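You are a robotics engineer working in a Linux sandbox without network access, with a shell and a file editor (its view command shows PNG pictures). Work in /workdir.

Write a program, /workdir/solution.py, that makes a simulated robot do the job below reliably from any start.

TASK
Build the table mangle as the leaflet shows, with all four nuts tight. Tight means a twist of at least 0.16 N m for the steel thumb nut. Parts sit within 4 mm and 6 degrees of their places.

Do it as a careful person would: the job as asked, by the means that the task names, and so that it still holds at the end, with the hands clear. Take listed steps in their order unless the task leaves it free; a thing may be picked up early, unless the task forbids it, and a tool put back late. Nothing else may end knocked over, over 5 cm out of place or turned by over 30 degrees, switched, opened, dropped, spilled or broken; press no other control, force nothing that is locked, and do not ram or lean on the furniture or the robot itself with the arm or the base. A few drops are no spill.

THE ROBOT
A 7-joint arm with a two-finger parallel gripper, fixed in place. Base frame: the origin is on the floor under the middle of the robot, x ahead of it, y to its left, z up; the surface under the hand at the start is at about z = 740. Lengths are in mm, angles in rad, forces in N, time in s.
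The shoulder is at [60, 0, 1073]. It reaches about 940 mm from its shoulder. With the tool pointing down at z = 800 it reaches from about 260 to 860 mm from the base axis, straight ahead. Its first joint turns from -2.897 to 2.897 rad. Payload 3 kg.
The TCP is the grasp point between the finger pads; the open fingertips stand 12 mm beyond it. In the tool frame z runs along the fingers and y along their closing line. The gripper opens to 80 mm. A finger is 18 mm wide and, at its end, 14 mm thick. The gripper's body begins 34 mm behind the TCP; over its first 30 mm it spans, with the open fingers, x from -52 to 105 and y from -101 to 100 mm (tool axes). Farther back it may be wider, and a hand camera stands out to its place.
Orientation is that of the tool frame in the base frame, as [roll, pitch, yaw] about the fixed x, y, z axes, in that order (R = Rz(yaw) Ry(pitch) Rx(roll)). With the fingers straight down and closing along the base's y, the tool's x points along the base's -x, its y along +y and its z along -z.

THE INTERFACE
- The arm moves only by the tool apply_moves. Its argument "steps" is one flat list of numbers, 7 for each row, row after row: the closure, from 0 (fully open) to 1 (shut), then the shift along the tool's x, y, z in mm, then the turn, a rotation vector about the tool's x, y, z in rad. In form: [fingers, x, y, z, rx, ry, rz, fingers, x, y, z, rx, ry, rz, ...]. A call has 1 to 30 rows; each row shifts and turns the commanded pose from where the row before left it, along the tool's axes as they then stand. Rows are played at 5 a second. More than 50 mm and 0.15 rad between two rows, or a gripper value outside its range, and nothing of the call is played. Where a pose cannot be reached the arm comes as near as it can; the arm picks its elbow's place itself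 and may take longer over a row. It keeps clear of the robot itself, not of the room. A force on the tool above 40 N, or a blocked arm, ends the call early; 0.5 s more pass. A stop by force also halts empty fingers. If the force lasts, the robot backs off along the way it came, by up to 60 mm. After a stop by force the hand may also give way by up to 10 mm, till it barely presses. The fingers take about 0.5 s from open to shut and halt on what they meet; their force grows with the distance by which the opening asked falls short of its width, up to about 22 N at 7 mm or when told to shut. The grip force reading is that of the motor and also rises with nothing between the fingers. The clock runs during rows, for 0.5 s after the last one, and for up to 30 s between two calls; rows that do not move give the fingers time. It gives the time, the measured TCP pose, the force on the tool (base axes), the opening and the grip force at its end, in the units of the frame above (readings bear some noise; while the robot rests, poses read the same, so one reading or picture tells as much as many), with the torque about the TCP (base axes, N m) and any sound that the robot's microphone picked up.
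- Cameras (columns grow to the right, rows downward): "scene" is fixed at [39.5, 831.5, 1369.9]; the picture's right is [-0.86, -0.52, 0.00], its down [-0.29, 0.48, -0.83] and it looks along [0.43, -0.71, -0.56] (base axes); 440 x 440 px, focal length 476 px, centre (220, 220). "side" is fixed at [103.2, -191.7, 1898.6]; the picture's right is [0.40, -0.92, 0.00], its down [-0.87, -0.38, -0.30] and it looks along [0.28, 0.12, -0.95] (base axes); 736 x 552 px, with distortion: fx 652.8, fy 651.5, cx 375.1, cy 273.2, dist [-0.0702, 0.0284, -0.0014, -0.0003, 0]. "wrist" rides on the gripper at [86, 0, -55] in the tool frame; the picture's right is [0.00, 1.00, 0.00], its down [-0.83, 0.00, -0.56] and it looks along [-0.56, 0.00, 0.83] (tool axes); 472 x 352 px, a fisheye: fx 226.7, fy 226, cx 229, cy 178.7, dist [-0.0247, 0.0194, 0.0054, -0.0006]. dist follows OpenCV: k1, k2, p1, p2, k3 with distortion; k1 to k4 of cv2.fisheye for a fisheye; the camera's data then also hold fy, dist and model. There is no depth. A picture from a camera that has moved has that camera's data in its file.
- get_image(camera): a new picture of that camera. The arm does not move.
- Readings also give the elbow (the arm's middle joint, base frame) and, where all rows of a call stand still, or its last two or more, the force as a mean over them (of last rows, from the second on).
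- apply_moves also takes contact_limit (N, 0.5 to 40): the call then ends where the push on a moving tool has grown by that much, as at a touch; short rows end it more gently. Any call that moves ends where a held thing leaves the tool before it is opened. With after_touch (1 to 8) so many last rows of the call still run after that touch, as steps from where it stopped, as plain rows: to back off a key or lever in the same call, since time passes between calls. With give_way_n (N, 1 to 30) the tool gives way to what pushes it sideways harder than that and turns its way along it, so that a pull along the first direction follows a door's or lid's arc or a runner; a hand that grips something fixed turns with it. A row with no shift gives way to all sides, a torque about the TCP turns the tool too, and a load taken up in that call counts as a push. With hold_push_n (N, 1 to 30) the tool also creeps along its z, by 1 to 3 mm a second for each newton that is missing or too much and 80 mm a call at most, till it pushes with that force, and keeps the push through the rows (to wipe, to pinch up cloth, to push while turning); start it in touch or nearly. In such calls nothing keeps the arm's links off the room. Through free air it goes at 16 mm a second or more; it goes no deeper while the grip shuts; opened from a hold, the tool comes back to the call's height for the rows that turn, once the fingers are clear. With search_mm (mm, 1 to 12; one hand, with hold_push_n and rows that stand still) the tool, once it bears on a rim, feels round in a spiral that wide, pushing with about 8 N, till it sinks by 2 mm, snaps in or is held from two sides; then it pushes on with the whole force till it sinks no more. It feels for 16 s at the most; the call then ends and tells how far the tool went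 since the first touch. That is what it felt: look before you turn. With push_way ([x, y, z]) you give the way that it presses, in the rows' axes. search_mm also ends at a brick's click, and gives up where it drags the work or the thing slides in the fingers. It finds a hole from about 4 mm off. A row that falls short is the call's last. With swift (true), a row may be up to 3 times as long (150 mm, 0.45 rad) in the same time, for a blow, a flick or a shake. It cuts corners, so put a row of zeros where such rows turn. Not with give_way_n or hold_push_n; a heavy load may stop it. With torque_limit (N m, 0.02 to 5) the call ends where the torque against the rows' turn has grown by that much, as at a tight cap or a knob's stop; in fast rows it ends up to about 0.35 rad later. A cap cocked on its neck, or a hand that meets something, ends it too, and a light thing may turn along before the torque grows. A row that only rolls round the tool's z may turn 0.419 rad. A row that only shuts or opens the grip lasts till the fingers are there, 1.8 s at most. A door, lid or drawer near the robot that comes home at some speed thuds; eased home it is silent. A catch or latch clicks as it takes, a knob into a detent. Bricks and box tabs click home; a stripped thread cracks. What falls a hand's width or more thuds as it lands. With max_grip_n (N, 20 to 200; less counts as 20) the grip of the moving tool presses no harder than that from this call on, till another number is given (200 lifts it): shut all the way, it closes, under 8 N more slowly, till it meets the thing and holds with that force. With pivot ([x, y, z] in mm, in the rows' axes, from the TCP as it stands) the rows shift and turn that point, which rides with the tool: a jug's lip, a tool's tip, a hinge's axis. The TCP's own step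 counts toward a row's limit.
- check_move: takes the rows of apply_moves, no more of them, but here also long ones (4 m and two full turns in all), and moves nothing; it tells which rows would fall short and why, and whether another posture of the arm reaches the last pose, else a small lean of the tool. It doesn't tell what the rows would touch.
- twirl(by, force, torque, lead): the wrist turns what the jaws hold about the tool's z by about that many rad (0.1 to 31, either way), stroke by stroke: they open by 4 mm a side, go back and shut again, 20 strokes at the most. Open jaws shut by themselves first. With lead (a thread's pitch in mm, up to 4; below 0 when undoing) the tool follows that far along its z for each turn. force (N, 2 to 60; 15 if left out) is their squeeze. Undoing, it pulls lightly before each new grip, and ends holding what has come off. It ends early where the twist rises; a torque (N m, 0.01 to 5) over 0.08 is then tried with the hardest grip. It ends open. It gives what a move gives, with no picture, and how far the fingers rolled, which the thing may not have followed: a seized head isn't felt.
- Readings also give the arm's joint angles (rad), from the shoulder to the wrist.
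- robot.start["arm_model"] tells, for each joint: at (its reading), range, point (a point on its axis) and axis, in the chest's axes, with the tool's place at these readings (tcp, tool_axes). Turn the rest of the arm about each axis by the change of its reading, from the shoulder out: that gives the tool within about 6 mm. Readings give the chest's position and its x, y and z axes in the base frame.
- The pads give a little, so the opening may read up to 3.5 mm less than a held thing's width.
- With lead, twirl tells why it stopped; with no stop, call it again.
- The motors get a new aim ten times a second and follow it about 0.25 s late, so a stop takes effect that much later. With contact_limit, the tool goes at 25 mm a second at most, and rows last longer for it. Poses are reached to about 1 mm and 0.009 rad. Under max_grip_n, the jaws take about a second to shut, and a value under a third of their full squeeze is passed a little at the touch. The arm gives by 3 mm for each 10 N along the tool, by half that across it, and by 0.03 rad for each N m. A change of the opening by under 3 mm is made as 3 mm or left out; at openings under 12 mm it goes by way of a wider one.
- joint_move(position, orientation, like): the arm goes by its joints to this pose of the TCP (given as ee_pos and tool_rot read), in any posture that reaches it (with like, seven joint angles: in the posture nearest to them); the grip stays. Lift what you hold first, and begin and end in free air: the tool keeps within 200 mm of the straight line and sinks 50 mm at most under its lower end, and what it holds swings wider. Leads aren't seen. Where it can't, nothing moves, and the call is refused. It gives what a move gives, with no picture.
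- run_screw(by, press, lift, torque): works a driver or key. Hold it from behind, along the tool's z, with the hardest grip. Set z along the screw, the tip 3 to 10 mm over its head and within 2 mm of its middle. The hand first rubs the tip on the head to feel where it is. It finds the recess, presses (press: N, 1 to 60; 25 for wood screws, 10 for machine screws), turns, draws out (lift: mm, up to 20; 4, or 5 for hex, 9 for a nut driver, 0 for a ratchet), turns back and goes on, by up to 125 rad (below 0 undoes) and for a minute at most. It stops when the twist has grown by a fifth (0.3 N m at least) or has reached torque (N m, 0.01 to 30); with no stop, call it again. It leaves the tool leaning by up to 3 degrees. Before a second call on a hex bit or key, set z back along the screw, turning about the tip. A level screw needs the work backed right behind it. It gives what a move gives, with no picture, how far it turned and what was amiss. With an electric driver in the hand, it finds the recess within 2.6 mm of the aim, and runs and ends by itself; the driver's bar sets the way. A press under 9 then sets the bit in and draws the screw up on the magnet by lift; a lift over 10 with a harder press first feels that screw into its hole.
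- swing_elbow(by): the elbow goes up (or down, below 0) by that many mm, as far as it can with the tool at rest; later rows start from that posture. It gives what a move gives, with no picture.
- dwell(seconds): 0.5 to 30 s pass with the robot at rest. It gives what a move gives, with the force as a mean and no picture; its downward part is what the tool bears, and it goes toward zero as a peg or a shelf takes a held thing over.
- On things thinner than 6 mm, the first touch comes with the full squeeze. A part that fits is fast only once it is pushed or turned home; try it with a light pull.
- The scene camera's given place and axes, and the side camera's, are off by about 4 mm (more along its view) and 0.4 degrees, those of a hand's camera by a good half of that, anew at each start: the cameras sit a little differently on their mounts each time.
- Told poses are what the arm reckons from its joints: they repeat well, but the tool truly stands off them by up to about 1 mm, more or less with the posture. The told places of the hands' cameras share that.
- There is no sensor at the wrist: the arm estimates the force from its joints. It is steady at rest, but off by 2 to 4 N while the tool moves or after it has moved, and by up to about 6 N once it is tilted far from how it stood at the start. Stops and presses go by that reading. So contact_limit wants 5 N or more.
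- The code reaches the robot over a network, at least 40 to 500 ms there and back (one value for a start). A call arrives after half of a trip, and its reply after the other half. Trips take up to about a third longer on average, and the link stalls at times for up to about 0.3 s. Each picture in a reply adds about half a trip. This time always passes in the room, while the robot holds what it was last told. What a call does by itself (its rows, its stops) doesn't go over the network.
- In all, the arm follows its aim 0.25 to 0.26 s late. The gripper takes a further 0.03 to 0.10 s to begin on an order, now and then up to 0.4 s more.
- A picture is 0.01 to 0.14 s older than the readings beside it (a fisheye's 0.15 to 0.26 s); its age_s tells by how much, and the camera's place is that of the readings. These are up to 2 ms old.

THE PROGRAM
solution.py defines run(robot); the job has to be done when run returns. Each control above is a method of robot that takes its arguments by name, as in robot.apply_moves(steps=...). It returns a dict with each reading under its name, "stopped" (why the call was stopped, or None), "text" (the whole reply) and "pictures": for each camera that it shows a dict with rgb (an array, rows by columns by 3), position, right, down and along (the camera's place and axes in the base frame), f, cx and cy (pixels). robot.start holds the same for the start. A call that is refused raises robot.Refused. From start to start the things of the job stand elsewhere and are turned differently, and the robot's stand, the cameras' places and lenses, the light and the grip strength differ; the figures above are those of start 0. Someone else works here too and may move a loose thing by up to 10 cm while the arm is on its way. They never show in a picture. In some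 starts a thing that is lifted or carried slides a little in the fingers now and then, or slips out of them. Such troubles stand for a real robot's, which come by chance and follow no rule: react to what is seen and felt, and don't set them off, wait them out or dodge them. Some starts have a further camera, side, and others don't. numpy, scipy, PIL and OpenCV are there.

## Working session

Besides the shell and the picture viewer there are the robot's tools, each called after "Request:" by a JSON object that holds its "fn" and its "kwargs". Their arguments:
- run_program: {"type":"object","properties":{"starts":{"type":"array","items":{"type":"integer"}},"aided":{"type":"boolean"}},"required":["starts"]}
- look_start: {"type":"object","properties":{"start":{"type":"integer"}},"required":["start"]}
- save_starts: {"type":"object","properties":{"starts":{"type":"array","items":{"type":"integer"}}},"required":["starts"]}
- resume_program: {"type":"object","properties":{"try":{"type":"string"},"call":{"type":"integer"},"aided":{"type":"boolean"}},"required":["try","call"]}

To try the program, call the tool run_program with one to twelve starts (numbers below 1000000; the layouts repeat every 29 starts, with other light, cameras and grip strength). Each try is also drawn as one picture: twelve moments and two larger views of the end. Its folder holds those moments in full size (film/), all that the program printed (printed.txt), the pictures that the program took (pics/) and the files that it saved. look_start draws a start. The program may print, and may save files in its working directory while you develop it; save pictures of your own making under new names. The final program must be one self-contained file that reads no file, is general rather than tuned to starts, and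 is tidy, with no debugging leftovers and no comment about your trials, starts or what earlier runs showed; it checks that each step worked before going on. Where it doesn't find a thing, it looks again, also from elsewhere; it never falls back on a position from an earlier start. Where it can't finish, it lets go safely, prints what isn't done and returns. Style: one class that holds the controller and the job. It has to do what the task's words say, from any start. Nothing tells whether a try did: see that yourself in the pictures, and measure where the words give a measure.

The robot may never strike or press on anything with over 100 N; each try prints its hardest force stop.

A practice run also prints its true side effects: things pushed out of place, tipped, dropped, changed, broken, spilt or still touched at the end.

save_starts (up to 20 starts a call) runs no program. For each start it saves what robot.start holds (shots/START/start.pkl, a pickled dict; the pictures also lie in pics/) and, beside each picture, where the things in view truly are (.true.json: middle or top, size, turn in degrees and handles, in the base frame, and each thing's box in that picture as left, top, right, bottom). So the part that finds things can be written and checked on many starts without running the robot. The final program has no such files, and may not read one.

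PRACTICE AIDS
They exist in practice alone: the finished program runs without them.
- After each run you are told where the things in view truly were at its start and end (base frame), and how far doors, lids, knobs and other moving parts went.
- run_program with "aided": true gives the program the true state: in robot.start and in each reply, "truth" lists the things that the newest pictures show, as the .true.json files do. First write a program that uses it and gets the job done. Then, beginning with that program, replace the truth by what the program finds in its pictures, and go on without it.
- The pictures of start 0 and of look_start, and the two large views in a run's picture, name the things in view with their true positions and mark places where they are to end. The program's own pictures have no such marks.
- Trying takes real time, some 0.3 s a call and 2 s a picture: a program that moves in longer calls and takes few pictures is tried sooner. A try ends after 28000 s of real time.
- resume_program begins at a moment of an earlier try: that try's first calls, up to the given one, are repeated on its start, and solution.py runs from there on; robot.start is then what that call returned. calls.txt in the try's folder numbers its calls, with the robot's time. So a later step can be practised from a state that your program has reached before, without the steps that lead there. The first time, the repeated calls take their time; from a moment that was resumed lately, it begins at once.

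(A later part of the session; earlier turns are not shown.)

```bash
cd /workdir; cat dev/src/d_detect.py
```

```text
# ---------------------------------------------------------------- finding things

REAL = 0.8  # the least merit of a part that counts as seen


def tints(rgb):
    """Red and blue against green, and the brightness, all as logarithms."""
    r, g, b = np.moveaxis(np.log(rgb + 6), -1, 0)
    return np.stack([r - g, b - g, g], -1)


def is_green(view):
    red, blue, _ = np.moveaxis(tints(view.rgb), -1, 0)
    return (red + blue < -0.42) & (red < -0.2) & (blue < -0.08)


def search_patch(views, masks, size, lay, seeds):
    """Finds a rectangle that the masks show. It is laid by `lay` at an (x, y, heading) near one of the seeds."""
    grid = np.array(list(itertools.product(np.linspace(-1, 1, 9), repeat=2)))
    inner, border = grid * (np.array(size) / 2 - 8), grid[np.abs(grid).max(1) == 1] * (np.array(size) / 2 + 12)
    points = moved(lay, np.pad(np.r_[inner, border], ((0, 0), (0, 1))))
    sign = np.r_[np.full(len(inner), 1 / len(inner)), np.full(len(border), -0.7 / len(border))]
    draws = np.random.default_rng(0)
    for width in (40, 20, 10, 5, 2):
        world = points @ np.swapaxes(rot(np.outer(seeds[:, 2], Z)), 1, 2) + (seeds * (1, 1, 0))[:, None]
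        pixels = [project(view, world) for view in views]
        merit = sum(sample(mask.astype(np.float32), p) * in_frame(view, p) for view, mask, p in zip(views, masks, pixels)) @ sign
        best = seeds[np.argsort(-merit)[:12]]
        seeds = np.r_[best, np.repeat(best, 40, 0) + draws.normal(0, width, (40 * len(best), 3)) * (1, 1, 0.005)]
    return pose((*best[0, :2], TABLE), rot(Z * best[0, 2])), merit.max()


def find_base(views):
    """Roughly where the green base stands, its pegs toward the robot, or None."""
    masks, draws = [is_green(view) for view in views], np.random.default_rng(0)
    points = np.concatenate([on_level(view, np.argwhere(mask)[:, ::-1], TABLE + PLATE) for view, mask in zip(views, masks)])
    points = points[np.abs(np.linalg.norm((points - SHOULDER)[:, :2], axis=1) - 550) < 350]
    if len(points) < 100:
        return None
    seeds = np.c_[draws.choice(points, 2000)[:, :2], draws.uniform(0, np.pi, 2000)]
    T, merit = search_patch(views, masks, (124, 300), pose((0, 0, TABLE + PLATE)), seeds)
    T = T @ HALF_TURNS[int(T[:3, 0] @ (T[:3, 3] - SHOULDER) < 0)]
    return T @ pose((14, 0, 0)) if merit > 0.4 else None


def find_leaflet(views, base):
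    """The pose of the leaflet, which stands behind the base, or None."""
    draws = np.random.default_rng(0)
    points = moved(base, draws.uniform((80, -400, 0), (400, 400, 0), (1500, 3)))
    seeds = np.c_[points[:, :2], heading(base) + draws.uniform(-0.6, 0.6, 1500)]
    lay = pose((0, 0, TABLE), LEAFLET_LEAN) @ pose((LEAFLET[0] / 2, 0, 0))
    T, _ = search_patch(views, [view.colours["paper"] for view in views], LEAFLET, lay, seeds)
    result = fit(SHAPES["leaflet"], T, views, (10, 10, 0, 0, 0, 0.03), search=12)
    return result if result.score > 0.4 else None


def covered(view, solids, grow):
    """The pixels whose rays meet any of the solids."""
    height, width = view.rgb.shape[:2]
    eye, ways = view.pose[:3, 3], view.fan @ view.pose[:3, :3].T
    distance = np.linalg.norm(solids.centre - eye, axis=1)
    cone = np.arcsin(np.minimum((np.linalg.norm(solids.half, axis=1) + 2 * grow) / distance, 1))
    mask = (ways @ unit(solids.centre - eye).T > np.where(cone < 1.5, np.cos(cone), -1)).any(2)
    mask[mask] = hidden(solids, eye, eye + 2000 * ways[mask], grow)
    return cv2.resize(mask.astype(np.uint8), (width, height), interpolation=cv2.INTER_NEAREST) > 0


def sort_colours(view, base):
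    """Adds to the view a mask for each colour, judged against the table top round each pixel."""
    height, width = view.rgb.shape[:2]
    grid = np.stack(np.meshgrid(np.arange(width), np.arange(height)), -1)
    view.fan = rays(view, grid[::2, ::2] + 0.5) @ view.pose[:3, :3]
    view.open = in_frame(view, grid, 1) & (view.hand is None or ~covered(view, view.hand, 1.5))
    ground = moved(inv(base), on_level(view, grid, TABLE))
    tint = tints(view.rgb)
    greyish = view.open & (np.abs(tint[..., :2] - (-0.1, 0.02)) < (0.16, 0.17)).all(2) & (tint[..., 2] > 4)
    near = greyish & (np.abs(ground[..., :2]) < (230, 600)).all(2)
    usual = np.median(tint[near if near.sum() > 500 else view.open], 0)
    table = usual
    for size in (20, 8):
        like = (view.open & (np.abs(tint - table) < (0.06, 0.08, 0.45)).all(2)).astype(np.float32)[..., None]
        sums = cv2.GaussianBlur(np.concatenate([tint * like, like], 2)[::4, ::4], (0, 0), size / 2)
        sums = cv2.resize(sums, (width, height))
        table = (sums[..., :3] + 0.02 * table) / (sums[..., 3:] + 0.02)
    red, blue, light = np.moveaxis(tint - table, -1, 0)
    warm = red - blue
    view.colours = {name: mask & view.open for name, mask in {
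        "table": (np.abs(red) < 0.07) & (np.abs(blue) < 0.1) & (light > -0.6) & (light < 0.2),
        "red": (red > 0.45) & (blue > -0.45),
        "blue": (blue - red > 0.4) & (blue > 0.15),
        "green": (red + blue < -0.35) & (red < -0.17) & (blue < -0.08),
        "yellow": (blue < -0.34) & (red > 0.08) & (red < 0.62),
        "black": (light < -0.72) & (red > -0.13) & (red < 0.3) & (np.abs(blue) < 0.25),
        "cream": (warm > 0.15) & (blue > -0.45) & (red > 0.02) & (red < 0.3) & (light > -0.55),
        "paper": (red > 0.02) & (red < 0.3) & (blue > -0.3) & (light > 0.1),
    }.items()}
    view.colours["wood"] = view.colours["yellow"] | view.colours["cream"]
    view.colours["steel"] = view.open & ~np.any([view.colours[c] for c in ("table", "red", "blue", "green", "yellow")], 0)
    top = cv2.morphologyEx(view.colours["table"].astype(np.uint8), cv2.MORPH_OPEN, np.ones((9, 9)))
    if top.any():
        cv2.fillConvexPoly(top, cv2.convexHull(cv2.findNonZero(top)), 1)
    view.over_table, view.shades = (top > 0) | (np.abs(ground[..., :2]) < (130, 200)).all(2), {}
    return view


def solids_of(things):
    return joined([solids_at(SHAPES[thing.kind].solids, thing.pose) for thing in things])


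def evidence(view, colour, known):
    """+1 where the view shows the colour and no known thing accounts for it, -1 where it shows open ground, else 0."""
    shown, blank = view.colours[colour], ~view.open
    for thing in known:
        key = thing.kind, thing.pose.tobytes()
        if key not in view.shades:
            view.shades[key] = covered(view, solids_of([thing]), 6 if thing.kind == "leaflet" else 2)
        alike = thing.kind in ("leaflet", "crank roller") or thing.kind != "base" and colour in (
            SHAPES[thing.kind].colour, "steel", "cream", "black", "wood", "yellow")
        blank = blank | view.shades[key] & (alike | ~shown)
    return np.where(blank, 0, np.where(shown, 1, -1)).astype(np.float32)


def outline_match(shape, poses, views, images, margin=3.0):
    """For each pose: how well its outline bounds the evidence, from -2 to 1, and how many whole views that rests on."""
    total, sighted = np.zeros((2, len(poses)))
    body = shape.body @ np.swapaxes(poses[:, :3, :3], 1, 2) + poses[:, None, :3, 3]
    for view, image in zip(views, images):
        which = np.flatnonzero(np.linalg.norm((project(view, poses[:, :3, 3]) - view.centre) / view.focal, axis=1) < 1.15)
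        if not len(which):
            continue
        corners = body[which] - view.pose[:3, 3]
        sight = unit(corners.mean(1))
        right = unit(np.cross(view.pose[:3, 1], sight))
        flat = corners @ np.stack([right, np.cross(sight, right), sight], -1)
        outermost = np.argmax(flat[..., :2] / np.maximum(flat[..., 2:], 1) @ ring(12)[:, :2].T, axis=1)
        polygon = np.take_along_axis(corners, outermost[..., None], 1)
        side = np.roll(polygon, -1, 1) - polygon
        out = np.cross(side, sight[:, None])
        length = np.linalg.norm(out, axis=2)[..., None]
        points = (polygon + view.pose[:3, 3])[:, :, None] + side[:, :, None] * np.array([[0.17], [0.5], [0.83]])
        inner, outer = (project(view, points + depth * unit(out)[:, :, None]) for depth in (-margin, margin))
        inner, outer = (sample(image, p) * in_frame(view, p, 0) for p in (inner, outer))
        share = length / (3 * length.sum(1, keepdims=True) + 1e-9)
        total[which] += (share * (inner - np.maximum(outer, 0))).sum((1, 2))
        sighted[which] += (share * np.abs(inner)).sum((1, 2))
    return total / (sighted + 0.15), sighted


def laid(rest, steps):
    """A resting pose shifted and turned by each of the steps."""
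    poses = np.tile(rest, (len(steps), 1, 1))
    poses[:, :3, :3] = rot(steps[:, 3:] * Z) @ rot(steps[:, 3:] * (1, 1, 0)) @ rest[:3, :3]
    poses[:, :3, 3] += steps[:, :3]
    return poses


def ranked(shape, rest, steps, views, images, coarseness):
    """The steps in the order of how well they lay the shape on the evidence."""
    match, sighted = outline_match(shape, laid(rest, steps), views, images, 3 + coarseness * 0.55 * (shape.half[1] - 3))
    return steps[np.argsort(-match * (1 - 0.5 / (1 + sighted)))]


def guess_pose(shape, rest, views, images, spot, tumbled):
    """The pose near a spot whose outline best bounds the evidence. A tumbled part may lie higher up and aslant."""
    draws, (length, width, _) = np.random.default_rng(0), shape.half
    spread = np.array([0.2 * length + 2, 0.3 * width + 2, 8 * tumbled, 0.3 * tumbled, 0.3 * tumbled, 0.6 * width / length])
    steps = np.tile(spot + (0, 0, 12 * tumbled, 0, 0, 0), (600 if tumbled else 160, 1))
    steps[::2, 5] = draws.uniform(0, 2 * np.pi, len(steps) // 2)
    for coarseness in np.geomspace(1.2, 0.15, 9 if tumbled else 6):
        noise = draws.normal(0, coarseness, steps.shape) * spread
        noise[:, :3] = np.einsum("nij,nj->ni", rot(steps[:, 3:] * Z), noise[:, :3])
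        best = ranked(shape, rest, np.r_[steps[::10], steps + noise], views, images, min(coarseness, 1))[:8]
        steps = np.repeat(best, 30 if tumbled else 10, 0)
    return laid(rest, best)[0]


def likely_spots(shape, views, images):
    """Distinct places on the table, with headings, where the evidence suggests the shape; the likeliest first."""
    draws, seeds = np.random.default_rng(0), []
    for view, image in zip(views, images):
        fresh = cv2.erode(((image > 0) & view.over_table).astype(np.uint8), np.ones((2, 2)))
        _, labels, stats, _ = cv2.connectedComponentsWithStats(fresh)
        for label in np.flatnonzero(stats[1:, cv2.CC_STAT_AREA] >= 8) + 1:
            points = on_level(view, draws.choice(np.argwhere(labels == label), 100)[:, ::-1], shape.rests[0][2, 3])
            distance = np.median(np.linalg.norm(points - view.pose[:3, 3], axis=1))
            area = stats[label, cv2.CC_STAT_AREA] * (distance / view.focal[0]) ** 2
            if distance < 650 and area > 0.4 * shape.half[0] * shape.half[1]:
                x, y = np.linalg.eigh(np.cov(points[:, :2].T))[1][:, 1]
                turns = np.arctan2(y, x) + draws.normal(0, 1, 100) * np.resize((0.1, 2), 100)
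                slide = draws.uniform(-1, 1, 100) * (shape.half[0] - shape.half[1]) * np.resize((0.2, 0.8, 0.8), 100)
                points = np.where(np.resize((True, False, False), (100, 1)), points.mean(0), points)
                seeds += list(np.c_[points[:, :2] + slide[:, None] * np.c_[np.cos(turns), np.sin(turns)], np.zeros((100, 3)), turns])
    spots = ranked(shape, shape.rests[0], draws.permutation(seeds)[:4000], views, images, 1) if seeds else []
    while len(spots):
        yield spots[0]
        spots = spots[np.linalg.norm(spots[:, :2] - spots[0, :2], axis=1) > 0.4 * shape.half[0] + 12]


def best_views(shape, T, views, others, count=4):
    """The views that show most of a shape, and show it largest."""
    worth = [visible_edges(shape, T, view, others).weight.sum() / np.linalg.norm(view.pose[:3, 3] - T[:3, 3]) for view in views]
    return [views[i] for i in np.argsort(worth)[::-1][:count] if worth[i] > 0]


def refine(kind, T, views, known, tumbled=False):
    """Fits a loose part's edges near T. The result's merit is near 1 for a real part and lower for a false one."""
    shape, others = SHAPES[kind], solids_of(known)
    lean = 0.06 if tumbled else 0.01 * (shape.form == "roller")
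    spread = (3, 3, 2 if lean else 0.5, lean, lean, 2.5 / shape.half[0])
    result = fit(shape, T, best_views(shape, T, views, others), spread, others=others, search=5)
    match = outline_match(shape, result.pose[None], views, [evidence(view, shape.colour, known) for view in views])[0][0]
    buried = inside(solids_of([thing for thing in known if thing.kind != "drip pan"]), result.pose[None, :3, 3])[0]
    result.merit = result.score * result.count / (result.count + 15) + 0.5 * match - buried
    result.tumbled = tumbled
    return result


def identify(kind, spot, views, known, images, tumbled):
    """The best fit of a part near a spot among the ways it may lie, or None. A tie goes to the upright one."""
    shape, fits = SHAPES[kind], []
    for rest in shape.rests:
        T = guess_pose(shape, rest, views, images, spot, tumbled)
        two_ways = kind == "crank roller" or not shape.either_way_up and abs(rest[2, 1]) > 0.9
        if outline_match(shape, T[None], views, images)[0][0] > 0.3:
            fits += [refine(kind, pose(T[:3, 3], rot(Z * turn) @ T[:3, :3]), views, known, tumbled)
                     for turn in (0, np.pi)[:1 + two_ways]]
    return max(fits, key=lambda result: result.merit + 0.08 * (result.pose[2, 2] > 0.9), default=None)


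def find_part(kind, views, known, tumbled=False):
    """The likeliest part of this kind that the views show besides the known things, or None."""
    images = [evidence(view, SHAPES[kind].colour, known) for view in views]
    best = Record(merit=REAL, pose=None)
    for spot in itertools.islice(likely_spots(SHAPES[kind], views, images), 6):
        result = identify(kind, spot, views, known, images, tumbled)
        if result is not None and result.merit > best.merit:
            best = result
        if best.merit > REAL + 0.25:
            break
    return None if best.pose is None else best
```

```bash
cd /workdir; cat dev/src/e_arm.py dev/src/f_grips.py
```

```text
# ---------------------------------------------------------------- the arm's reach

SHOULDER = np.array([60.0, 0.0, 1073.0])
UPPER_ARM, FOREARM, FOREARM_KINK = 326.6, 392.8, 12.1 * DEG
WRIST_BACK, WRIST_SIDE = 207.0, 88.0
STRETCH, ROLL = (218.0, 714.0), (-3.60, 2.03)
CAMERA = np.array([86.0, 0, -55])
FOREARM_SOLIDS = bundle([box((-380, 50), (-70, 70), (-55, 55))])


def posture(poses):
    """For tool poses: the distance from shoulder to wrist, about where the last joint stands, and the forearm's pose."""
    poses = np.asarray(poses).reshape(-1, 4, 4)
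    along, back = poses[:, :3, 2], poses[:, :3, 3] - WRIST_BACK * poses[:, :3, 2] - SHOULDER
    outward = unit(back * (1, 1, 0))

    def square(v):
        return v - (v * along).sum(1, keepdims=True) * along

    side = unit(square(outward))
    for _ in range(3):
        wrist = back - WRIST_SIDE * side
        stretch = np.linalg.norm(wrist, axis=1)
        bend = np.arccos(np.clip((FOREARM ** 2 + stretch ** 2 - UPPER_ARM ** 2) / (2 * FOREARM * stretch), -1, 1))
        slope = (np.arcsin(wrist[:, 2] / stretch) - bend - FOREARM_KINK)[:, None]
        forearm = unit(wrist * (1, 1, 0)) * np.cos(slope) + Z * np.sin(slope)
        side = unit(square(forearm) * np.sign((forearm * side).sum(1, keepdims=True)) + 0.2 * square(outward))
    roll = np.arctan2((side * poses[:, :3, 1]).sum(1), -(side * poses[:, :3, 0]).sum(1))
    frames, level = np.tile(np.eye(4), (len(poses), 1, 1)), unit(np.cross(Z, wrist))
    frames[:, :3] = np.stack([forearm, level, np.cross(forearm, level), wrist + SHOULDER], -1)
    return stretch, wrap(roll - np.mean(ROLL)) + np.mean(ROLL), frames


def spare_reach(poses):
    """How far, roughly in mm, each pose lies inside the arm's reach; below 0 it is out of reach."""
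    stretch, roll, _ = posture(poses)
    return np.min([stretch - STRETCH[0], STRETCH[1] - stretch, 200 * (roll - ROLL[0]), 200 * (ROLL[1] - roll)], axis=0)


def headroom(solids, poses):
    """For each pose, the height of the solids' lowest point over the table."""
    up = poses[:, 2, :3]
    depth = np.abs(np.einsum("pj,sjk->psk", up, solids.R) * solids.half)
    depth = np.where(solids.round, np.hypot(depth[..., 0], depth[..., 1]), depth[..., 0] + depth[..., 1]) + depth[..., 2]
    return np.min(up @ solids.centre.T - depth, 1) + poses[:, 2, 3] - TABLE


def room_at(poses, mover, obstacles):
    """For each tool pose, the least room that the mover and the forearm have."""
    forearm = posture(poses)[2]
    return np.min([clearance(mover, poses, obstacles), clearance(FOREARM_SOLIDS, forearm, obstacles),
                   headroom(FOREARM_SOLIDS, forearm)], axis=0)


def to_polar(T):
    """Bearing and radius from the shoulder, height, the tool's spin from the bearing, and its lean."""
    x, y, _ = T[:3, 3] - SHOULDER
    bearing = np.arctan2(y, x)
    lean = unit(np.cross(-Z, T[:3, 2])) * np.arccos(np.clip(-T[2, 2], -1, 1))
    middle = np.pi - posture(T)[1][0]
    spin = wrap(heading(rot(-lean) @ T[:3, :3]) - bearing - middle) + middle
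    return np.r_[bearing, np.hypot(x, y), T[2, 3], spin, (rot(-Z * bearing) @ lean)[:2]]


def from_polar(values):
    values = np.atleast_2d(values)
    bearing, radius, z, spin = values.T[:4]
    poses = np.tile(np.eye(4), (len(values), 1, 1))
    poses[:, :3, :3] = rot(np.outer(bearing, Z)) @ rot(np.c_[values[:, 4:], 0 * z]) @ pointing_down(spin[:, None])
    poses[:, :3, 3] = np.c_[SHOULDER[0] + radius * np.cos(bearing), radius * np.sin(bearing), z]
    return poses


def line(start, goal, stride, turn=0.12):
    """Evenly spaced poses from just after the start to the goal."""
    distance, angle = gap_between(start, goal)
    count = int(max(1, np.ceil(distance / stride), np.ceil(angle / turn)))
    return [between(start, goal, share) for share in np.arange(1, count + 1) / count]


def cheapest_path(cost, lengths, start, goal):
    """The cheapest way between two cells of a grid of costs whose cells have these lengths, or None."""
    index = np.arange(cost.size).reshape(cost.shape)
    froms, tos, weights = [], [], []
    for step in itertools.product((0, 1), (-1, 0, 1), (-1, 0, 1)):
        here = tuple(slice(max(0, -d), n - max(0, d)) for d, n in zip(step, cost.shape))
        there = tuple(slice(max(0, d), n - max(0, -d)) for d, n in zip(step, cost.shape))
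        weight = (cost[here] + cost[there]) * (np.linalg.norm(np.multiply(step, lengths)) + 1e-6)
        open_ = np.isfinite(weight)
        froms.append(index[here][open_])
        tos.append(index[there][open_])
        weights.append(weight[open_])
    graph = csr_matrix((np.concatenate(weights), (np.concatenate(froms), np.concatenate(tos))), (cost.size,) * 2)
    before = csgraph.dijkstra(graph, indices=index[start], return_predecessors=True)[1]
    path = [index[goal]]
    while path[-1] != index[start]:
        if before[path[-1]] < 0:
            return None
        path.append(before[path[-1]])
    return path[::-1]


def plan_route(start, goal, mover, obstacles, laden):
    """Poses that take the tool round the obstacles. A laden hand stays low, so that a slip would do little harm."""
    a, b = to_polar(start), to_polar(goal)
    b[0] = a[0] + wrap(b[0] - a[0])
    change = b - a
    across = np.hypot(change[0] * max(a[1], b[1]), change[1])
    count = int(max(across / 25, abs(change[2]) / 25, abs(change[3]) / 0.13, np.linalg.norm(change[4:]) / 0.1)) + 1
    rises, swerves = np.arange(-16, 22) * 15.0, np.arange(-4, 5) * 25.0
    ends = (0, 16, 4), (count, 16, 4)
    share = np.linspace(0, 1, count + 1)[:, None]
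    for turning in (share, np.minimum(2 * share, 1), np.maximum(2 * share - 1, 0)):
        grid = np.zeros((count + 1, len(rises), len(swerves), 6))
        grid += np.c_[a[:3] + share * change[:3], a[3:] + turning * change[3:]][:, None, None]
        grid[..., 2] += rises[:, None]
        grid[..., 1] += swerves
        cells = grid.reshape(-1, 6)
        poses = from_polar(cells)
        spare = spare_reach(poses)
        room = np.full(len(poses), -1.0)
        lowest = headroom(mover, poses)
        usable = (spare >= min(0, *spare_reach([start, goal])) - 0.1) & (lowest > -3) & (cells[:, 2] < max(1080, a[2], b[2]) + 1)
        room[usable] = room_at(poses[usable], mover, obstacles)
        cost = (1 + 0.4 * (30 - room) + 0.5 * np.maximum(0, (30 if laden else 60) - lowest) + 0.2 * np.maximum(0, 15 - spare)
                + np.maximum(lowest, 0) / (40 if laden else 600)).reshape(grid.shape[:3])
        room, usable = room.reshape(cost.shape), usable.reshape(cost.shape)
        allowed = usable & (room >= 12)
        for i, level, middle in ends:
            allowed[i, level:, middle] |= usable[i, level:, middle] & (room[i, level:, middle] >= room[i, level, middle] - 0.5)
        path = cheapest_path(np.where(allowed, cost, np.inf), (max(across / count, 10), 15, 25), *ends)
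        if path is not None:
            points = cells[path]
            points[1:-1] = (points[:-2] + 2 * points[1:-1] + points[2:]) / 4
            return list(from_polar(points[1:]))
    return None


def paced(start, poses, stride, turn=0.14):
    """The way through the poses, cut into rows of about the given stride and turn."""
    fine = [start]
    for T in poses:
        fine += line(fine[-1], T, stride / 4, turn / 4)
    rows = [start]
    for T, following in zip(fine[1:], fine[2:]):
        distance, angle = gap_between(rows[-1], following)
        if distance > stride or angle > turn:
            rows.append(T)
    return rows[1:] + [fine[-1]]


def vantages(point, distance, obstacles, spin=np.pi):
    """Tool poses from which the hand's camera has the point in mid view; steep looks with a spin near this one first."""
    x, y, _ = point - SHOULDER
    leans = np.array([(0, 0), (0, 15), (0, -15), (0, 30), (0, -30), (15, 0), (-15, 0)]) * DEG
    values = np.array([(np.arctan2(y, x), 0, 0, turn, *lean) for turn in np.arange(90, 361, 30) * DEG for lean in leans])
    poses = from_polar(values)
    sight = poses[:, :3, :3] @ unit((-0.42, 0, 1))
    poses[:, :3, 3] = point - distance * sight - poses[:, :3, :3] @ CAMERA
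    cost = np.arccos(-sight[:, 2]) + 0.4 * np.linalg.norm(values[:, 4:], axis=1) + 0.3 * np.abs(values[:, 3] - spin)
    good = (spare_reach(poses) > 15) & (room_at(poses, hand(80), obstacles) > 20) & (headroom(hand(80), poses) > 60)
    return [poses[i] for i in np.argsort(cost) if good[i]]


# ---------------------------------------------------------------- grips

HOVER = 60.0  # the hand comes in straight along its fingers from this far
SKIM = 1.6  # the fingertips stay this far over what a part lies on
LEANS = (0, 15, -15, 27, -27, 37, -37, 46, -46, 60, -60)
TURNED_OVER = pose(R=rot(X * np.pi))
HALF_TURNS = [pose(), pose(R=rot(Z * np.pi))]


def backed(T, by):
    return T @ pose((0, 0, -by))


def righted(shape, T, up=Z):
    """The same part at the same place, its frame chosen as upright as its symmetry allows."""
    if shape.form == "roller":
        y = unit(np.cross(up, T[:3, 0]))
        return pose(T[:3, 3], np.c_[T[:3, 0], y, np.cross(T[:3, 0], y)])
    return T @ TURNED_OVER if shape.either_way_up and T[:3, 2] @ up < 0 else T


def building_grips(shape, T):
    """The grips with which a part lying at T can be built in."""
    if T[2, 2] < 0.97:
        return []
    turns = [(half, 0) for half in HALF_TURNS]
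    if shape.form == "collar":
        turns = [(pose(R=rot(Z * angle)), 0) for angle in np.arange(0, 360, 15) * DEG]
    elif shape.form == "roller":
        turns = [(half @ pose(R=rot(X * roll * DEG)), abs(roll) / 8) for half in HALF_TURNS for roll in (0, -12, 12, -24, 24)]
    elif shape.half[0] > 50:
        turns = [(pose(X * along) @ half, abs(along) / 8) for half in HALF_TURNS for along in (0, -18, 18, -36, 36)]
    return [Record(tool=T @ turn @ pose(shape.grip, pointing_down(0)), width=2 * shape.half[1], cost=cost)
            for turn, cost in turns]


def closing_lines(shape, T):
    """The directions across which the fingers can take a part, with its widths there."""
    axes = T[:3, :3].T
    if shape.form == "roller":
        return [(rot(axes[0] * roll * DEG) @ axes[1], 2 * shape.half[1]) for roll in (0, -20, 20)]
    if shape.form == "collar":
        across = [axes.T @ out for out in ring(16)[:8]] if abs(axes[2, 2]) > 0.9 else [unit(np.cross(Z, axes[2]))]
        lines = [(way, 2 * shape.half[0]) for way in across] + [(axes[2], 2 * shape.half[2])]
    else:
        lines = [(way, 2 * half) for way, half in zip(axes, shape.half) if half < 39]
    return [(way, width) for way, width in lines if abs(way[2]) < 0.6]


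def other_grips(shape, T):
    """Grips that only serve to move a part: leaning ones, off-centre ones, shallow ones and those by the ends."""
    hull = moved(T, shape.hull) - T[:3, 3]
    floor, grips = max(0, headroom(shape.solids, T[None])[0]) * (shape.form != "roller"), []
    for (way, width), side in itertools.product(closing_lines(shape, T), SIDES):
        y = side * way
        x = unit(np.cross(Z, y))
        up, length = np.cross(y, x), np.abs(T[:3, :3].T @ x) @ shape.half
        top = 0 if shape.form == "roller" else np.max(hull @ up)
        for lean, along in itertools.product(LEANS, (0, 0.35, -0.35, 0.65, -0.65) if length > 30 else (0,)):
            tool = pose(T[:3, 3] + along * length * x + max(top - 14, 0) * up, np.c_[x, y, -up] @ rot(Y * lean * DEG))
            tips = headroom(fingers(round(width)), tool[None])[0]
            rises = [max(0, floor + SKIM - tips, SKIM - headroom(hand(80), tool[None])[0])]
            highest = T[2, 3] - TABLE + top * up[2] - 7 - tips
            if shape.form == "bar" and (abs(along) > 0.5 or width > 70) and highest > rises[0] + 4:
                rises.append(highest)
            cost = abs(lean) / 10 + abs(along) * length / 15 + 3 * (width > 70) + 8 * abs(y[2])
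            grips += [Record(tool=shifted(tool, Z * rise), width=width, cost=cost + rise / 5)
                      for rise in rises if rise <= max(highest, 0) + 1e-6]
    return grips


def approach_room(tools, opening, obstacles):
    """For each tool pose, the least room and the least spare reach on the straight way in."""
    poses = np.concatenate([backed(tools, by) for by in (2.5, 15, 30, 45, HOVER)])
    spare = spare_reach(poses).reshape(5, -1).min(0)
    return room_at(poses, hand(opening), obstacles).reshape(5, -1).min(0), spare


def usable_grips(grips, obstacles, least_room=2.5):
    """Those grips that the arm can get to, each with the opening to come in with; the best first."""
    usable = []
    for width in {grip.width for grip in grips}:
        left = [grip for grip in grips if grip.width == width]
        for gap in (7, 3.5):
            opening = round(min(width + 2 * gap, 80))
            room, spare = approach_room(np.array([grip.tool for grip in left]), opening, obstacles) if left else ([], [])
            for grip, r, s in zip(left, room, spare):
                if r >= least_room and s > 4:
                    roll = abs(posture(grip.tool)[1][0] + 0.4)
                    cost = grip.cost + 0.6 * max(0, 9 - r) + 0.15 * max(0, 20 - s) + 0.4 * roll + (gap < 5)
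                    usable.append(Record(**{**vars(grip), "cost": cost}, opening=opening))
            left = [grip for grip, r, s in zip(left, room, spare) if r < 8 and s > 4]
    return sorted(usable, key=lambda grip: grip.cost)


def turns_to_upright(shape, T):
    """How many quarter turns a part lying roughly like T is from upright."""
    up = righted(shape, T)[2, 2]
    return 0 if up > 0.75 else 1 if up > -0.75 else 2


def ways_to_lay(shape, in_hand):
    """Poses, above the origin, in which the hand can lay down a part that it holds; the best first.

    Each comes with its cost. A part that cannot be turned far enough is let go aslant, to tip the rest of the way."""
    way, options = in_hand[1, :3], []
    if shape.form == "roller":
        in_hand = righted(shape, in_hand, -Z)
        ups = [Z]
    else:
        ups = [sign * axis for axis in np.eye(3) for sign in SIDES if abs(axis @ way) < 0.3]
        if shape.form == "collar" and abs(way[2]) < 0.3:
            ups = [Z, -Z]
    for up, short in itertools.product(ups, (0, 9, -9, 18, -18)):
        y = unit(in_hand[1, :3] - (in_hand[1, :3] @ up) * up)
        R = rot(Y * short * DEG) @ np.array([np.cross(y, up), y, up])
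        T = pose((0, 0, TABLE), R)
        tool = T @ inv(in_hand)
        rest = -headroom(shape.solids, T[None])[0]
        fall = max(0, SKIM - 0.5 - headroom(hand(40), tool[None])[0] - rest)
        lean = np.arccos(np.clip(-tool[2, 2], -1, 1)) / DEG
        if fall < 7 and lean < 62 and (short == 0 or lean > 20):
            turns = turns_to_upright(shape, T)
            options.append(Record(pose=shifted(T, Z * (rest + fall)), turns=turns, cost=100 * turns + abs(short) / 3 + fall + lean / 10))
    return sorted(options, key=lambda option: option.cost)


def free_places(shape, lay, in_hand, opening, spots, outline, obstacles, later):
    """Poses at the spots, within an outline, where the hand can lay a part down and take it up again among `later` solids."""
    turned = np.array([pose(R=rot(Z * turn)) @ lay.pose for turn in np.arange(0, 360, 30) * DEG])
    overhang = (shape.hull @ np.swapaxes(turned[:, :2, :3], 1, 2) @ outline[:, :2].T).max(1) + outline[:, 2]
    for spot in spots:
        poses = pose((*spot, 0)) @ turned[(overhang + outline[:, :2] @ spot < 0).all(1)]
        poses = poses[clearance(shape.solids, poses, obstacles) >= 22 + 8 * (abs(lay.pose[2, 2]) < 0.995)]
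        if len(poses):
            room, spare = approach_room(poses @ inv(in_hand), opening, obstacles)
            for i in np.argsort(np.abs(posture(poses @ inv(in_hand))[1] + 0.4)):
                rest = pose((*spot, 0), rot(Z * heading(poses[i]))) @ shape.rests[0]
                if room[i] > 8 and spare[i] > 15 and usable_grips(building_grips(shape, rest), later, 8):
                    yield poses[i]


def seat_for(shape, seat, in_hand):
    """The part's pose on its seat, turned by its symmetry to suit the hand that holds it."""
    choices = [seat @ half for half in HALF_TURNS[:1 if shape is SHAPES["crank roller"] else 2]]
    if shape.form == "collar":
        choices = [seat @ half @ pose(R=rot(Z * heading(inv(in_hand))).T) for half in HALF_TURNS]
    return min(choices, key=lambda T: abs(posture(T @ inv(in_hand))[1][0] + 0.4))
```

```bash
cd /workdir; sed -n 1,300p dev/src/g_job.py
```

```text
# ---------------------------------------------------------------- the job

class Setback(Exception):
    """Something went wrong that a fresh look and another try may mend."""


class MangleBuilder:
    def __init__(self, robot):
        self.robot = robot
        self.read(robot.start)
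        self.aim = self.tool
        self.closure = max(0.0, 1 - self.opening / 80)
        self.lens = inv(self.tool) @ camera_pose(robot.start["pictures"]["wrist"])
        self.mount = np.eye(4)
        self.base = None
        self.fixed = []  # fixtures, and parts that are built in
        self.loose = []
        self.held = None  # its pose is in the tool's frame
        self.lost = []  # places where something went missing
        self.outline = None  # the stretch of table that the kit was laid out on
        self.left = list(STEPS)

    # ------------------------------------------------------------ moving

    def read(self, reply):
        self.reply = reply
        self.tool = pose(reply["ee_pos"], Rotation.from_euler("xyz", reply["tool_rot"]).as_matrix())
        self.opening = reply["gripper_width"]

    def rows(self, poses):
        steps = [inv(last) @ T for last, T in zip([self.aim] + poses, poses)]
        return [float(value) for step in steps for value in (self.closure, *step[:3, 3], *rotvec(step[:3, :3]))]

    def play(self, poses, **options):
        """Moves through the poses. Returns False where a touch ends the move; any other stop is a setback."""
        for i in range(0, len(poses), 30):
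            start, chunk = self.aim, poses[i:i + 30]
            self.read(self.robot.apply_moves(steps=self.rows(chunk), **options))
            stop = self.reply["stopped"] or next((key for key in self.reply if key.startswith("out of reach")), None)
            log('play', len(chunk), options, stop, self.tool[:3, 3], (self.tool[:3,3]-chunk[-1][:3,3]), self.opening, self.reply['wrist_force'], *[l for l in self.reply['text'].split('\n') if 'heard' in l])
            if stop and "row's line" in stop:
                self.aim = min(line(start, chunk[-1], 0.1), key=lambda T: gap_between(T, self.tool)[0])
                return False
            if stop:
                self.aim = self.tool
                if "left the tool" in stop:
                    self.lose_hold()
                raise Setback(stop)
            if i + 30 < len(poses) or chunk[-1] is start:
                self.aim = chunk[-1]
            else:  # half of what the arm misses its aim by is taken to be lasting
                self.aim = between(chunk[-1], self.tool, 0.5)
        return True

    def go(self, goal, pace, limit=None):
        """Moves straight to a pose, `pace` mm a row. With a limit it returns False at a touch of that force."""
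        return self.play(line(self.aim, goal, pace, 0.05) + [goal], **({"contact_limit": limit} if limit else {}))

    def settle(self, goal):
        """Takes the tool to a pose close by and trims off what it misses that pose by."""
        for _ in range(3):
            self.go(goal, 8)
            distance, angle = gap_between(self.tool, goal)
            if distance < 0.7 and angle < 0.007:
                break

    def open_to(self, opening, **options):
        closure = float(np.clip(1 - opening / 80, 0, 1))
        if abs(closure - self.closure) > 0.01:
            self.closure = closure
            self.play([self.aim] * 3, **options)

    def obstacles(self, but=None):
        return solids_of([thing for thing in self.fixed + self.loose if thing is not but])

    def mover(self):
        solids = [hand(round(self.opening))]
        return joined(solids + [solids_of([self.held])] if self.held else solids)

    def travel(self, goal):
        """Goes to a pose round all known things. Returns False, short of it, where there is no way."""
        route = plan_route(self.aim, goal, self.mover(), self.obstacles(), self.held is not None)
        if route is None:
            log('no route')
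            return False
        poses = paced(self.aim, route, 28 if self.held else 42) + [goal] * 2
        for i in range(0, len(poses), 30):
            if "would fall short" in self.robot.check_move(steps=self.rows(poses[i:i + 30])):
                log('would fall short')
                return False
            self.play(poses[i:i + 30])
        return True

    def withdraw(self, way=None):
        """Backs the hand out, along its fingers, till it has room."""
        way = -self.aim[:3, 2] if way is None else way
        backs = np.arange(10, 150, 5.0)
        poses = np.array([shifted(self.aim, way * by) for by in backs])
        room = np.where(spare_reach(poses) > 0, clearance(self.mover(), poses, self.obstacles()), -99)
        self.go(poses[np.argmax(np.minimum(room, 16))], 10)

    # ------------------------------------------------------------ seeing

    def look(self):
        picture = self.robot.get_image(camera="wrist")["pictures"]["wrist"]
        tool = camera_pose(picture) @ inv(self.lens)
        view = make_view(picture, solids_at(joined([fingers(round(self.opening)), PALM]), tool))
        view.tool, view.pose = tool, view.told @ self.mount
        return view if self.base is None else sort_colours(view, self.base)

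    def look_at(self, point, distance, spin=np.pi):
        """A list of one view of the point, or an empty one where the hand cannot get to see it."""
        self.open_to(80)
        for T in vantages(point, distance, self.obstacles(), spin)[:5]:
            if self.travel(T):
                return [self.look()]
        return []

    def over_base(self, x, y, z, direction, lean=(0, 0)):
        return self.base @ pose((x, y, z), rot(np.multiply((*lean, 0), DEG)) @ pointing_down(direction * DEG))

    def locate_base(self):
        """Finds the base, and from views all round it how the hand's camera sits on its mount."""
        views = [make_view(picture) for name, picture in self.robot.start["pictures"].items() if name in ("scene", "wrist")]
        self.fixed = [Record(kind="base", pose=pose((2000, 0, 0)))]
        for bearing in (None, 0, 0.7, -0.7, 1.4, -1.4):
            if bearing is not None and self.travel(from_polar((bearing, 480, 1075, np.pi, 0, 0))[0]):
                views.append(self.look())
            self.base = find_base(views)
            if self.base is not None and self.calibrate():
                return
        raise Setback("the base was not found")

    def calibrate(self):
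        self.fixed = [Record(kind="base", pose=self.base)]
        if not self.travel(self.over_base(-20, 0, 300, 180)):
            return False
        first = self.look()
        self.base = find_base([first])
        result = self.base is not None and fit(SHAPES["base"], self.base, [first], (8, 8, 0, 0, 0, 0.03), search=10)
        log('base', result)
        if not result or result.score < 0.35:
            return False
        self.base = self.fixed[0].pose = result.pose
        views = []
        for direction, lean in ((180, (0, 18)), (180, (0, -15)), (180, (18, 0)), (180, (-18, 0)), (110, (0, 0)), (180, (0, 0)),
                                (230, (0, 0)), (280, (0, 0)), (330, (0, 0))):
            T = self.over_base(-10, 0, 205, direction, lean)
            if spare_reach(T)[0] > 10 and self.travel(T):
                views.append(self.look())
        result = fit(SHAPES["base"], self.base, views, (3, 3, 0.5, 0, 0, 0.01), search=6, mount=self.mount)
        log('calibrated', len(views), result.score, result.pose[:3, 3], heading(result.pose) / DEG, result.mount[:3, 3], rotvec(result.mount[:3, :3]) / DEG)
        if result.score < 0.45:
            return False
        self.base, self.mount = result.pose, result.mount
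        self.fixed = [Record(kind="base", pose=self.base)]
        first.pose = first.told @ self.mount
        leaflet = find_leaflet([sort_colours(view, self.base) for view in [first] + views], self.base)
        log('leaflet', leaflet and (leaflet.score, (inv(self.base) @ leaflet.pose)[:3, 3]))
        if leaflet:
            self.fixed.append(Record(kind="leaflet", pose=leaflet.pose))
        return True

    def missing(self, kind):
        return sum(seat.kind == kind for seat in self.left) - sum(thing.kind == kind for thing in self.loose + [self.held] if thing)

    def take_stock(self, views, tumbled=False):
        """Forgets loose parts that the views show to be gone, and adds those that they show anew."""
        for thing in list(self.loose):
            shape, others = SHAPES[thing.kind], [other for other in self.fixed + self.loose if other is not thing]
            near = [view for view in views if np.linalg.norm(view.pose[:3, 3] - thing.pose[:3, 3]) < 380]
            match, sighted = outline_match(shape, thing.pose[None], near, [evidence(view, shape.colour, others) for view in near])
            if sighted[0] > 0.5 and match[0] < -0.3:
                log('gone', thing.kind, match, sighted)
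                self.forget(thing)
        for kind in SHAPES:
            while self.missing(kind) > 0:
                found = [find_part(kind, views, self.fixed + self.loose, aslant) for aslant in (False, True)[:1 + tumbled]]
                best = max(filter(None, found), key=lambda result: result.merit - 0.1 * result.tumbled, default=None)
                if best is None:
                    break
                log('found', kind, '%.2f' % best.merit, best.tumbled, best.pose[:3, 3], best.pose[2, :3])
                self.add_loose(kind, best.pose, best.tumbled)

    def add_loose(self, kind, T, tumbled=False):
        self.loose.append(Record(kind=kind, pose=righted(SHAPES[kind], T), tumbled=tumbled, tried=[], checked=False))
        if kind == "crank roller" and not tumbled and abs(T[2, 3] - TABLE - RACK_HEIGHT) < 4:
            self.fixed = [thing for thing in self.fixed if thing.kind != "rack"] + [Record(kind="rack", pose=self.loose[-1].pose)]

    def forget(self, thing):
        self.loose = [other for other in self.loose if other is not thing]
        self.lost.append(thing.pose[:3, 3])

    def survey(self, kinds, enough):
        """Looks the table over, from up to three sides, till `enough` holds for what is missing of each kind."""
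        for spin, distance in ((180, 320), (300, 270), (90, 270)):
            if all(enough(kind) for kind in kinds):
                return
            views = []
            for x, y in ((-150, 160), (-150, 460), (90, 460), (90, 160), (90, -160), (90, -460), (-150, -460), (-150, -160)):
                views += self.look_at(moved(self.base, (x, y, 0)), distance, spin * DEG)
            self.take_stock(views)

    def take_inventory(self):
        self.survey(SHAPES, lambda kind: not self.missing(kind))
        points = np.concatenate([moved(thing.pose, SHAPES[thing.kind].hull) for thing in self.fixed[:1] + self.loose])
        self.outline = ConvexHull(points[:, :2]).equations

    def search(self, kind):
        """Looks for missing parts of this kind: where things went missing, then all over the table."""
        while self.lost and self.missing(kind):
            point, views = self.lost.pop() * (1, 1, 0) + TABLE * Z, []
            for spin in (180, 270, 90, 360):
                views += self.look_at(point, 260, spin * DEG)
                if len(views) > 1 and self.missing(kind):
                    self.take_stock(views, tumbled=True)
                if not self.missing(kind):
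                    break
        self.survey([kind], lambda kind: any(thing.kind == kind for thing in self.loose))

    # ------------------------------------------------------------ taking and laying down

    def grips(self, thing, choices):
        """The usable ones of a loose part's grips, less those that have failed."""
        grips = usable_grips(choices(SHAPES[thing.kind], thing.pose), self.obstacles(thing))
        return [grip for grip in grips if all(np.dot(gap_between(grip.tool, T), (1, 40)) > 4 for T in thing.tried)]

    def take(self, thing, grip):
        """Comes in over a loose part, looks at it again, grips it and lifts it."""
        shape = SHAPES[thing.kind]
        log('TAKE', thing.kind, (inv(self.base) @ thing.pose)[:3, 3], 'w', grip.width, grip.opening, 'lean %.0f' % np.degrees(np.arccos(min(1, -grip.tool[2, 2]))), 'cost %.1f' % grip.cost)
        thing.tried.append(grip.tool)
        self.open_to(grip.opening)
        if not self.travel(backed(grip.tool, HOVER)):
            raise Setback(f"no way to the {thing.kind}")
        view = self.look()
        self.take_stock([view])
        others = [other for other in self.fixed + self.loose if other is not thing]
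        result = refine(thing.kind, thing.pose, [view], others, thing.tumbled)
        log('hover', '%.2f %.2f' % (result.merit, result.score), result.pose[:3, 3] - thing.pose[:3, 3])
        if result.merit < REAL - 0.1 or all(other is not thing for other in self.loose):
            self.forget(thing)
            raise Setback(f"the {thing.kind} is not where it was")
        tool = result.pose @ inv(thing.pose) @ grip.tool
        thing.pose = result.pose
        room, spare = approach_room(tool[None], grip.opening, solids_of(others))
        if room[0] < 1 or spare[0] < 0:
            raise Setback(f"no room round the {thing.kind}")
        self.settle(backed(tool, 38))
        if not self.go(backed(tool, 5), 4, 12):
            raise Setback(f"the fingers met something at the {thing.kind}")
        self.go(tool, 1.5, 10)
        self.open_to(0, max_grip_n=20 if thing.kind == "red buffer" else 200)
        if not -0.3 * grip.width < self.opening - grip.width < 2:
            self.open_to(grip.opening)
            raise Setback(f"the grip missed the {thing.kind}")
        in_hand = inv(self.tool) @ thing.pose
        in_hand[:3, 3] -= Y * (in_hand[1, 3] - (inv(tool) @ thing.pose)[1, 3])
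        self.loose = [other for other in self.loose if other is not thing]
        self.held = Record(kind=thing.kind, pose=in_hand, width=self.opening, opening=grip.opening)
        self.go(backed(tool, 30), 8)
        self.check_hold()

    def lose_hold(self):
        if self.held:
            self.held = None
            self.lost.append(self.tool[:3, 3])

    def check_hold(self):
        if self.held is None or abs(self.opening - self.held.width) > 4:
            self.lose_hold()
            raise Setback("the part slipped out")

    def measure_hold(self, view):
        """Finds from a view how the held part sits in the fingers."""
        self.check_hold()
        shape = SHAPES[self.held.kind]
        turn = 0.03 if shape.half[0] > 50 else 0.06
        fits = [fit(shape, view.tool @ self.held.pose, [view], np.array((1, 0.3, 1, 0.003, turn / 2, 0.003)) * scale ** np.array((1, 0, 1, 0, 1, 0)),
                    view.tool[:3, :3], search=search) for scale, search in ((0.7, 0), (4, 16))]
        best = fits[int(fits[1].score > fits[0].score + 0.05)]
        for f in fits: log('  hold %.2f n%d' % (f.score, f.count), (inv(view.tool) @ f.pose)[:3, 3] - self.held.pose[:3, 3], rotvec((inv(view.tool) @ f.pose)[:3, :3] @ self.held.pose[:3, :3].T) / DEG)
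        if best.score < 0.25:
            raise Setback(f"the {self.held.kind} sits badly in the fingers")
        self.held.pose = inv(view.tool) @ best.pose

    def solids_before(self, kind):
        """All that will stand on the table when the last part of this kind is due."""
        last = max(i for i, seat in enumerate(STEPS) if seat.kind == kind)
        return solids_of(self.fixed + [Record(kind=seat.kind, pose=self.base @ seat.pose) for seat in STEPS[:last]])

    def places(self, kind, in_hand, opening, near, most_turns, but=None):
        """Poses in which a held part can be laid down on a free stretch of table, the nearest first."""
        shape, obstacles = SHAPES[kind], self.obstacles(but)
        spots = moved(self.base, list(itertools.product(range(-210, 240, 20), range(-540, 560, 20), [0])))[:, :2]
        spots = spots[np.argsort(np.linalg.norm(spots - near[:2], axis=1))]
        later = joined([obstacles, self.solids_before(kind)])
        for lay in ways_to_lay(shape, in_hand)[:2]:
```

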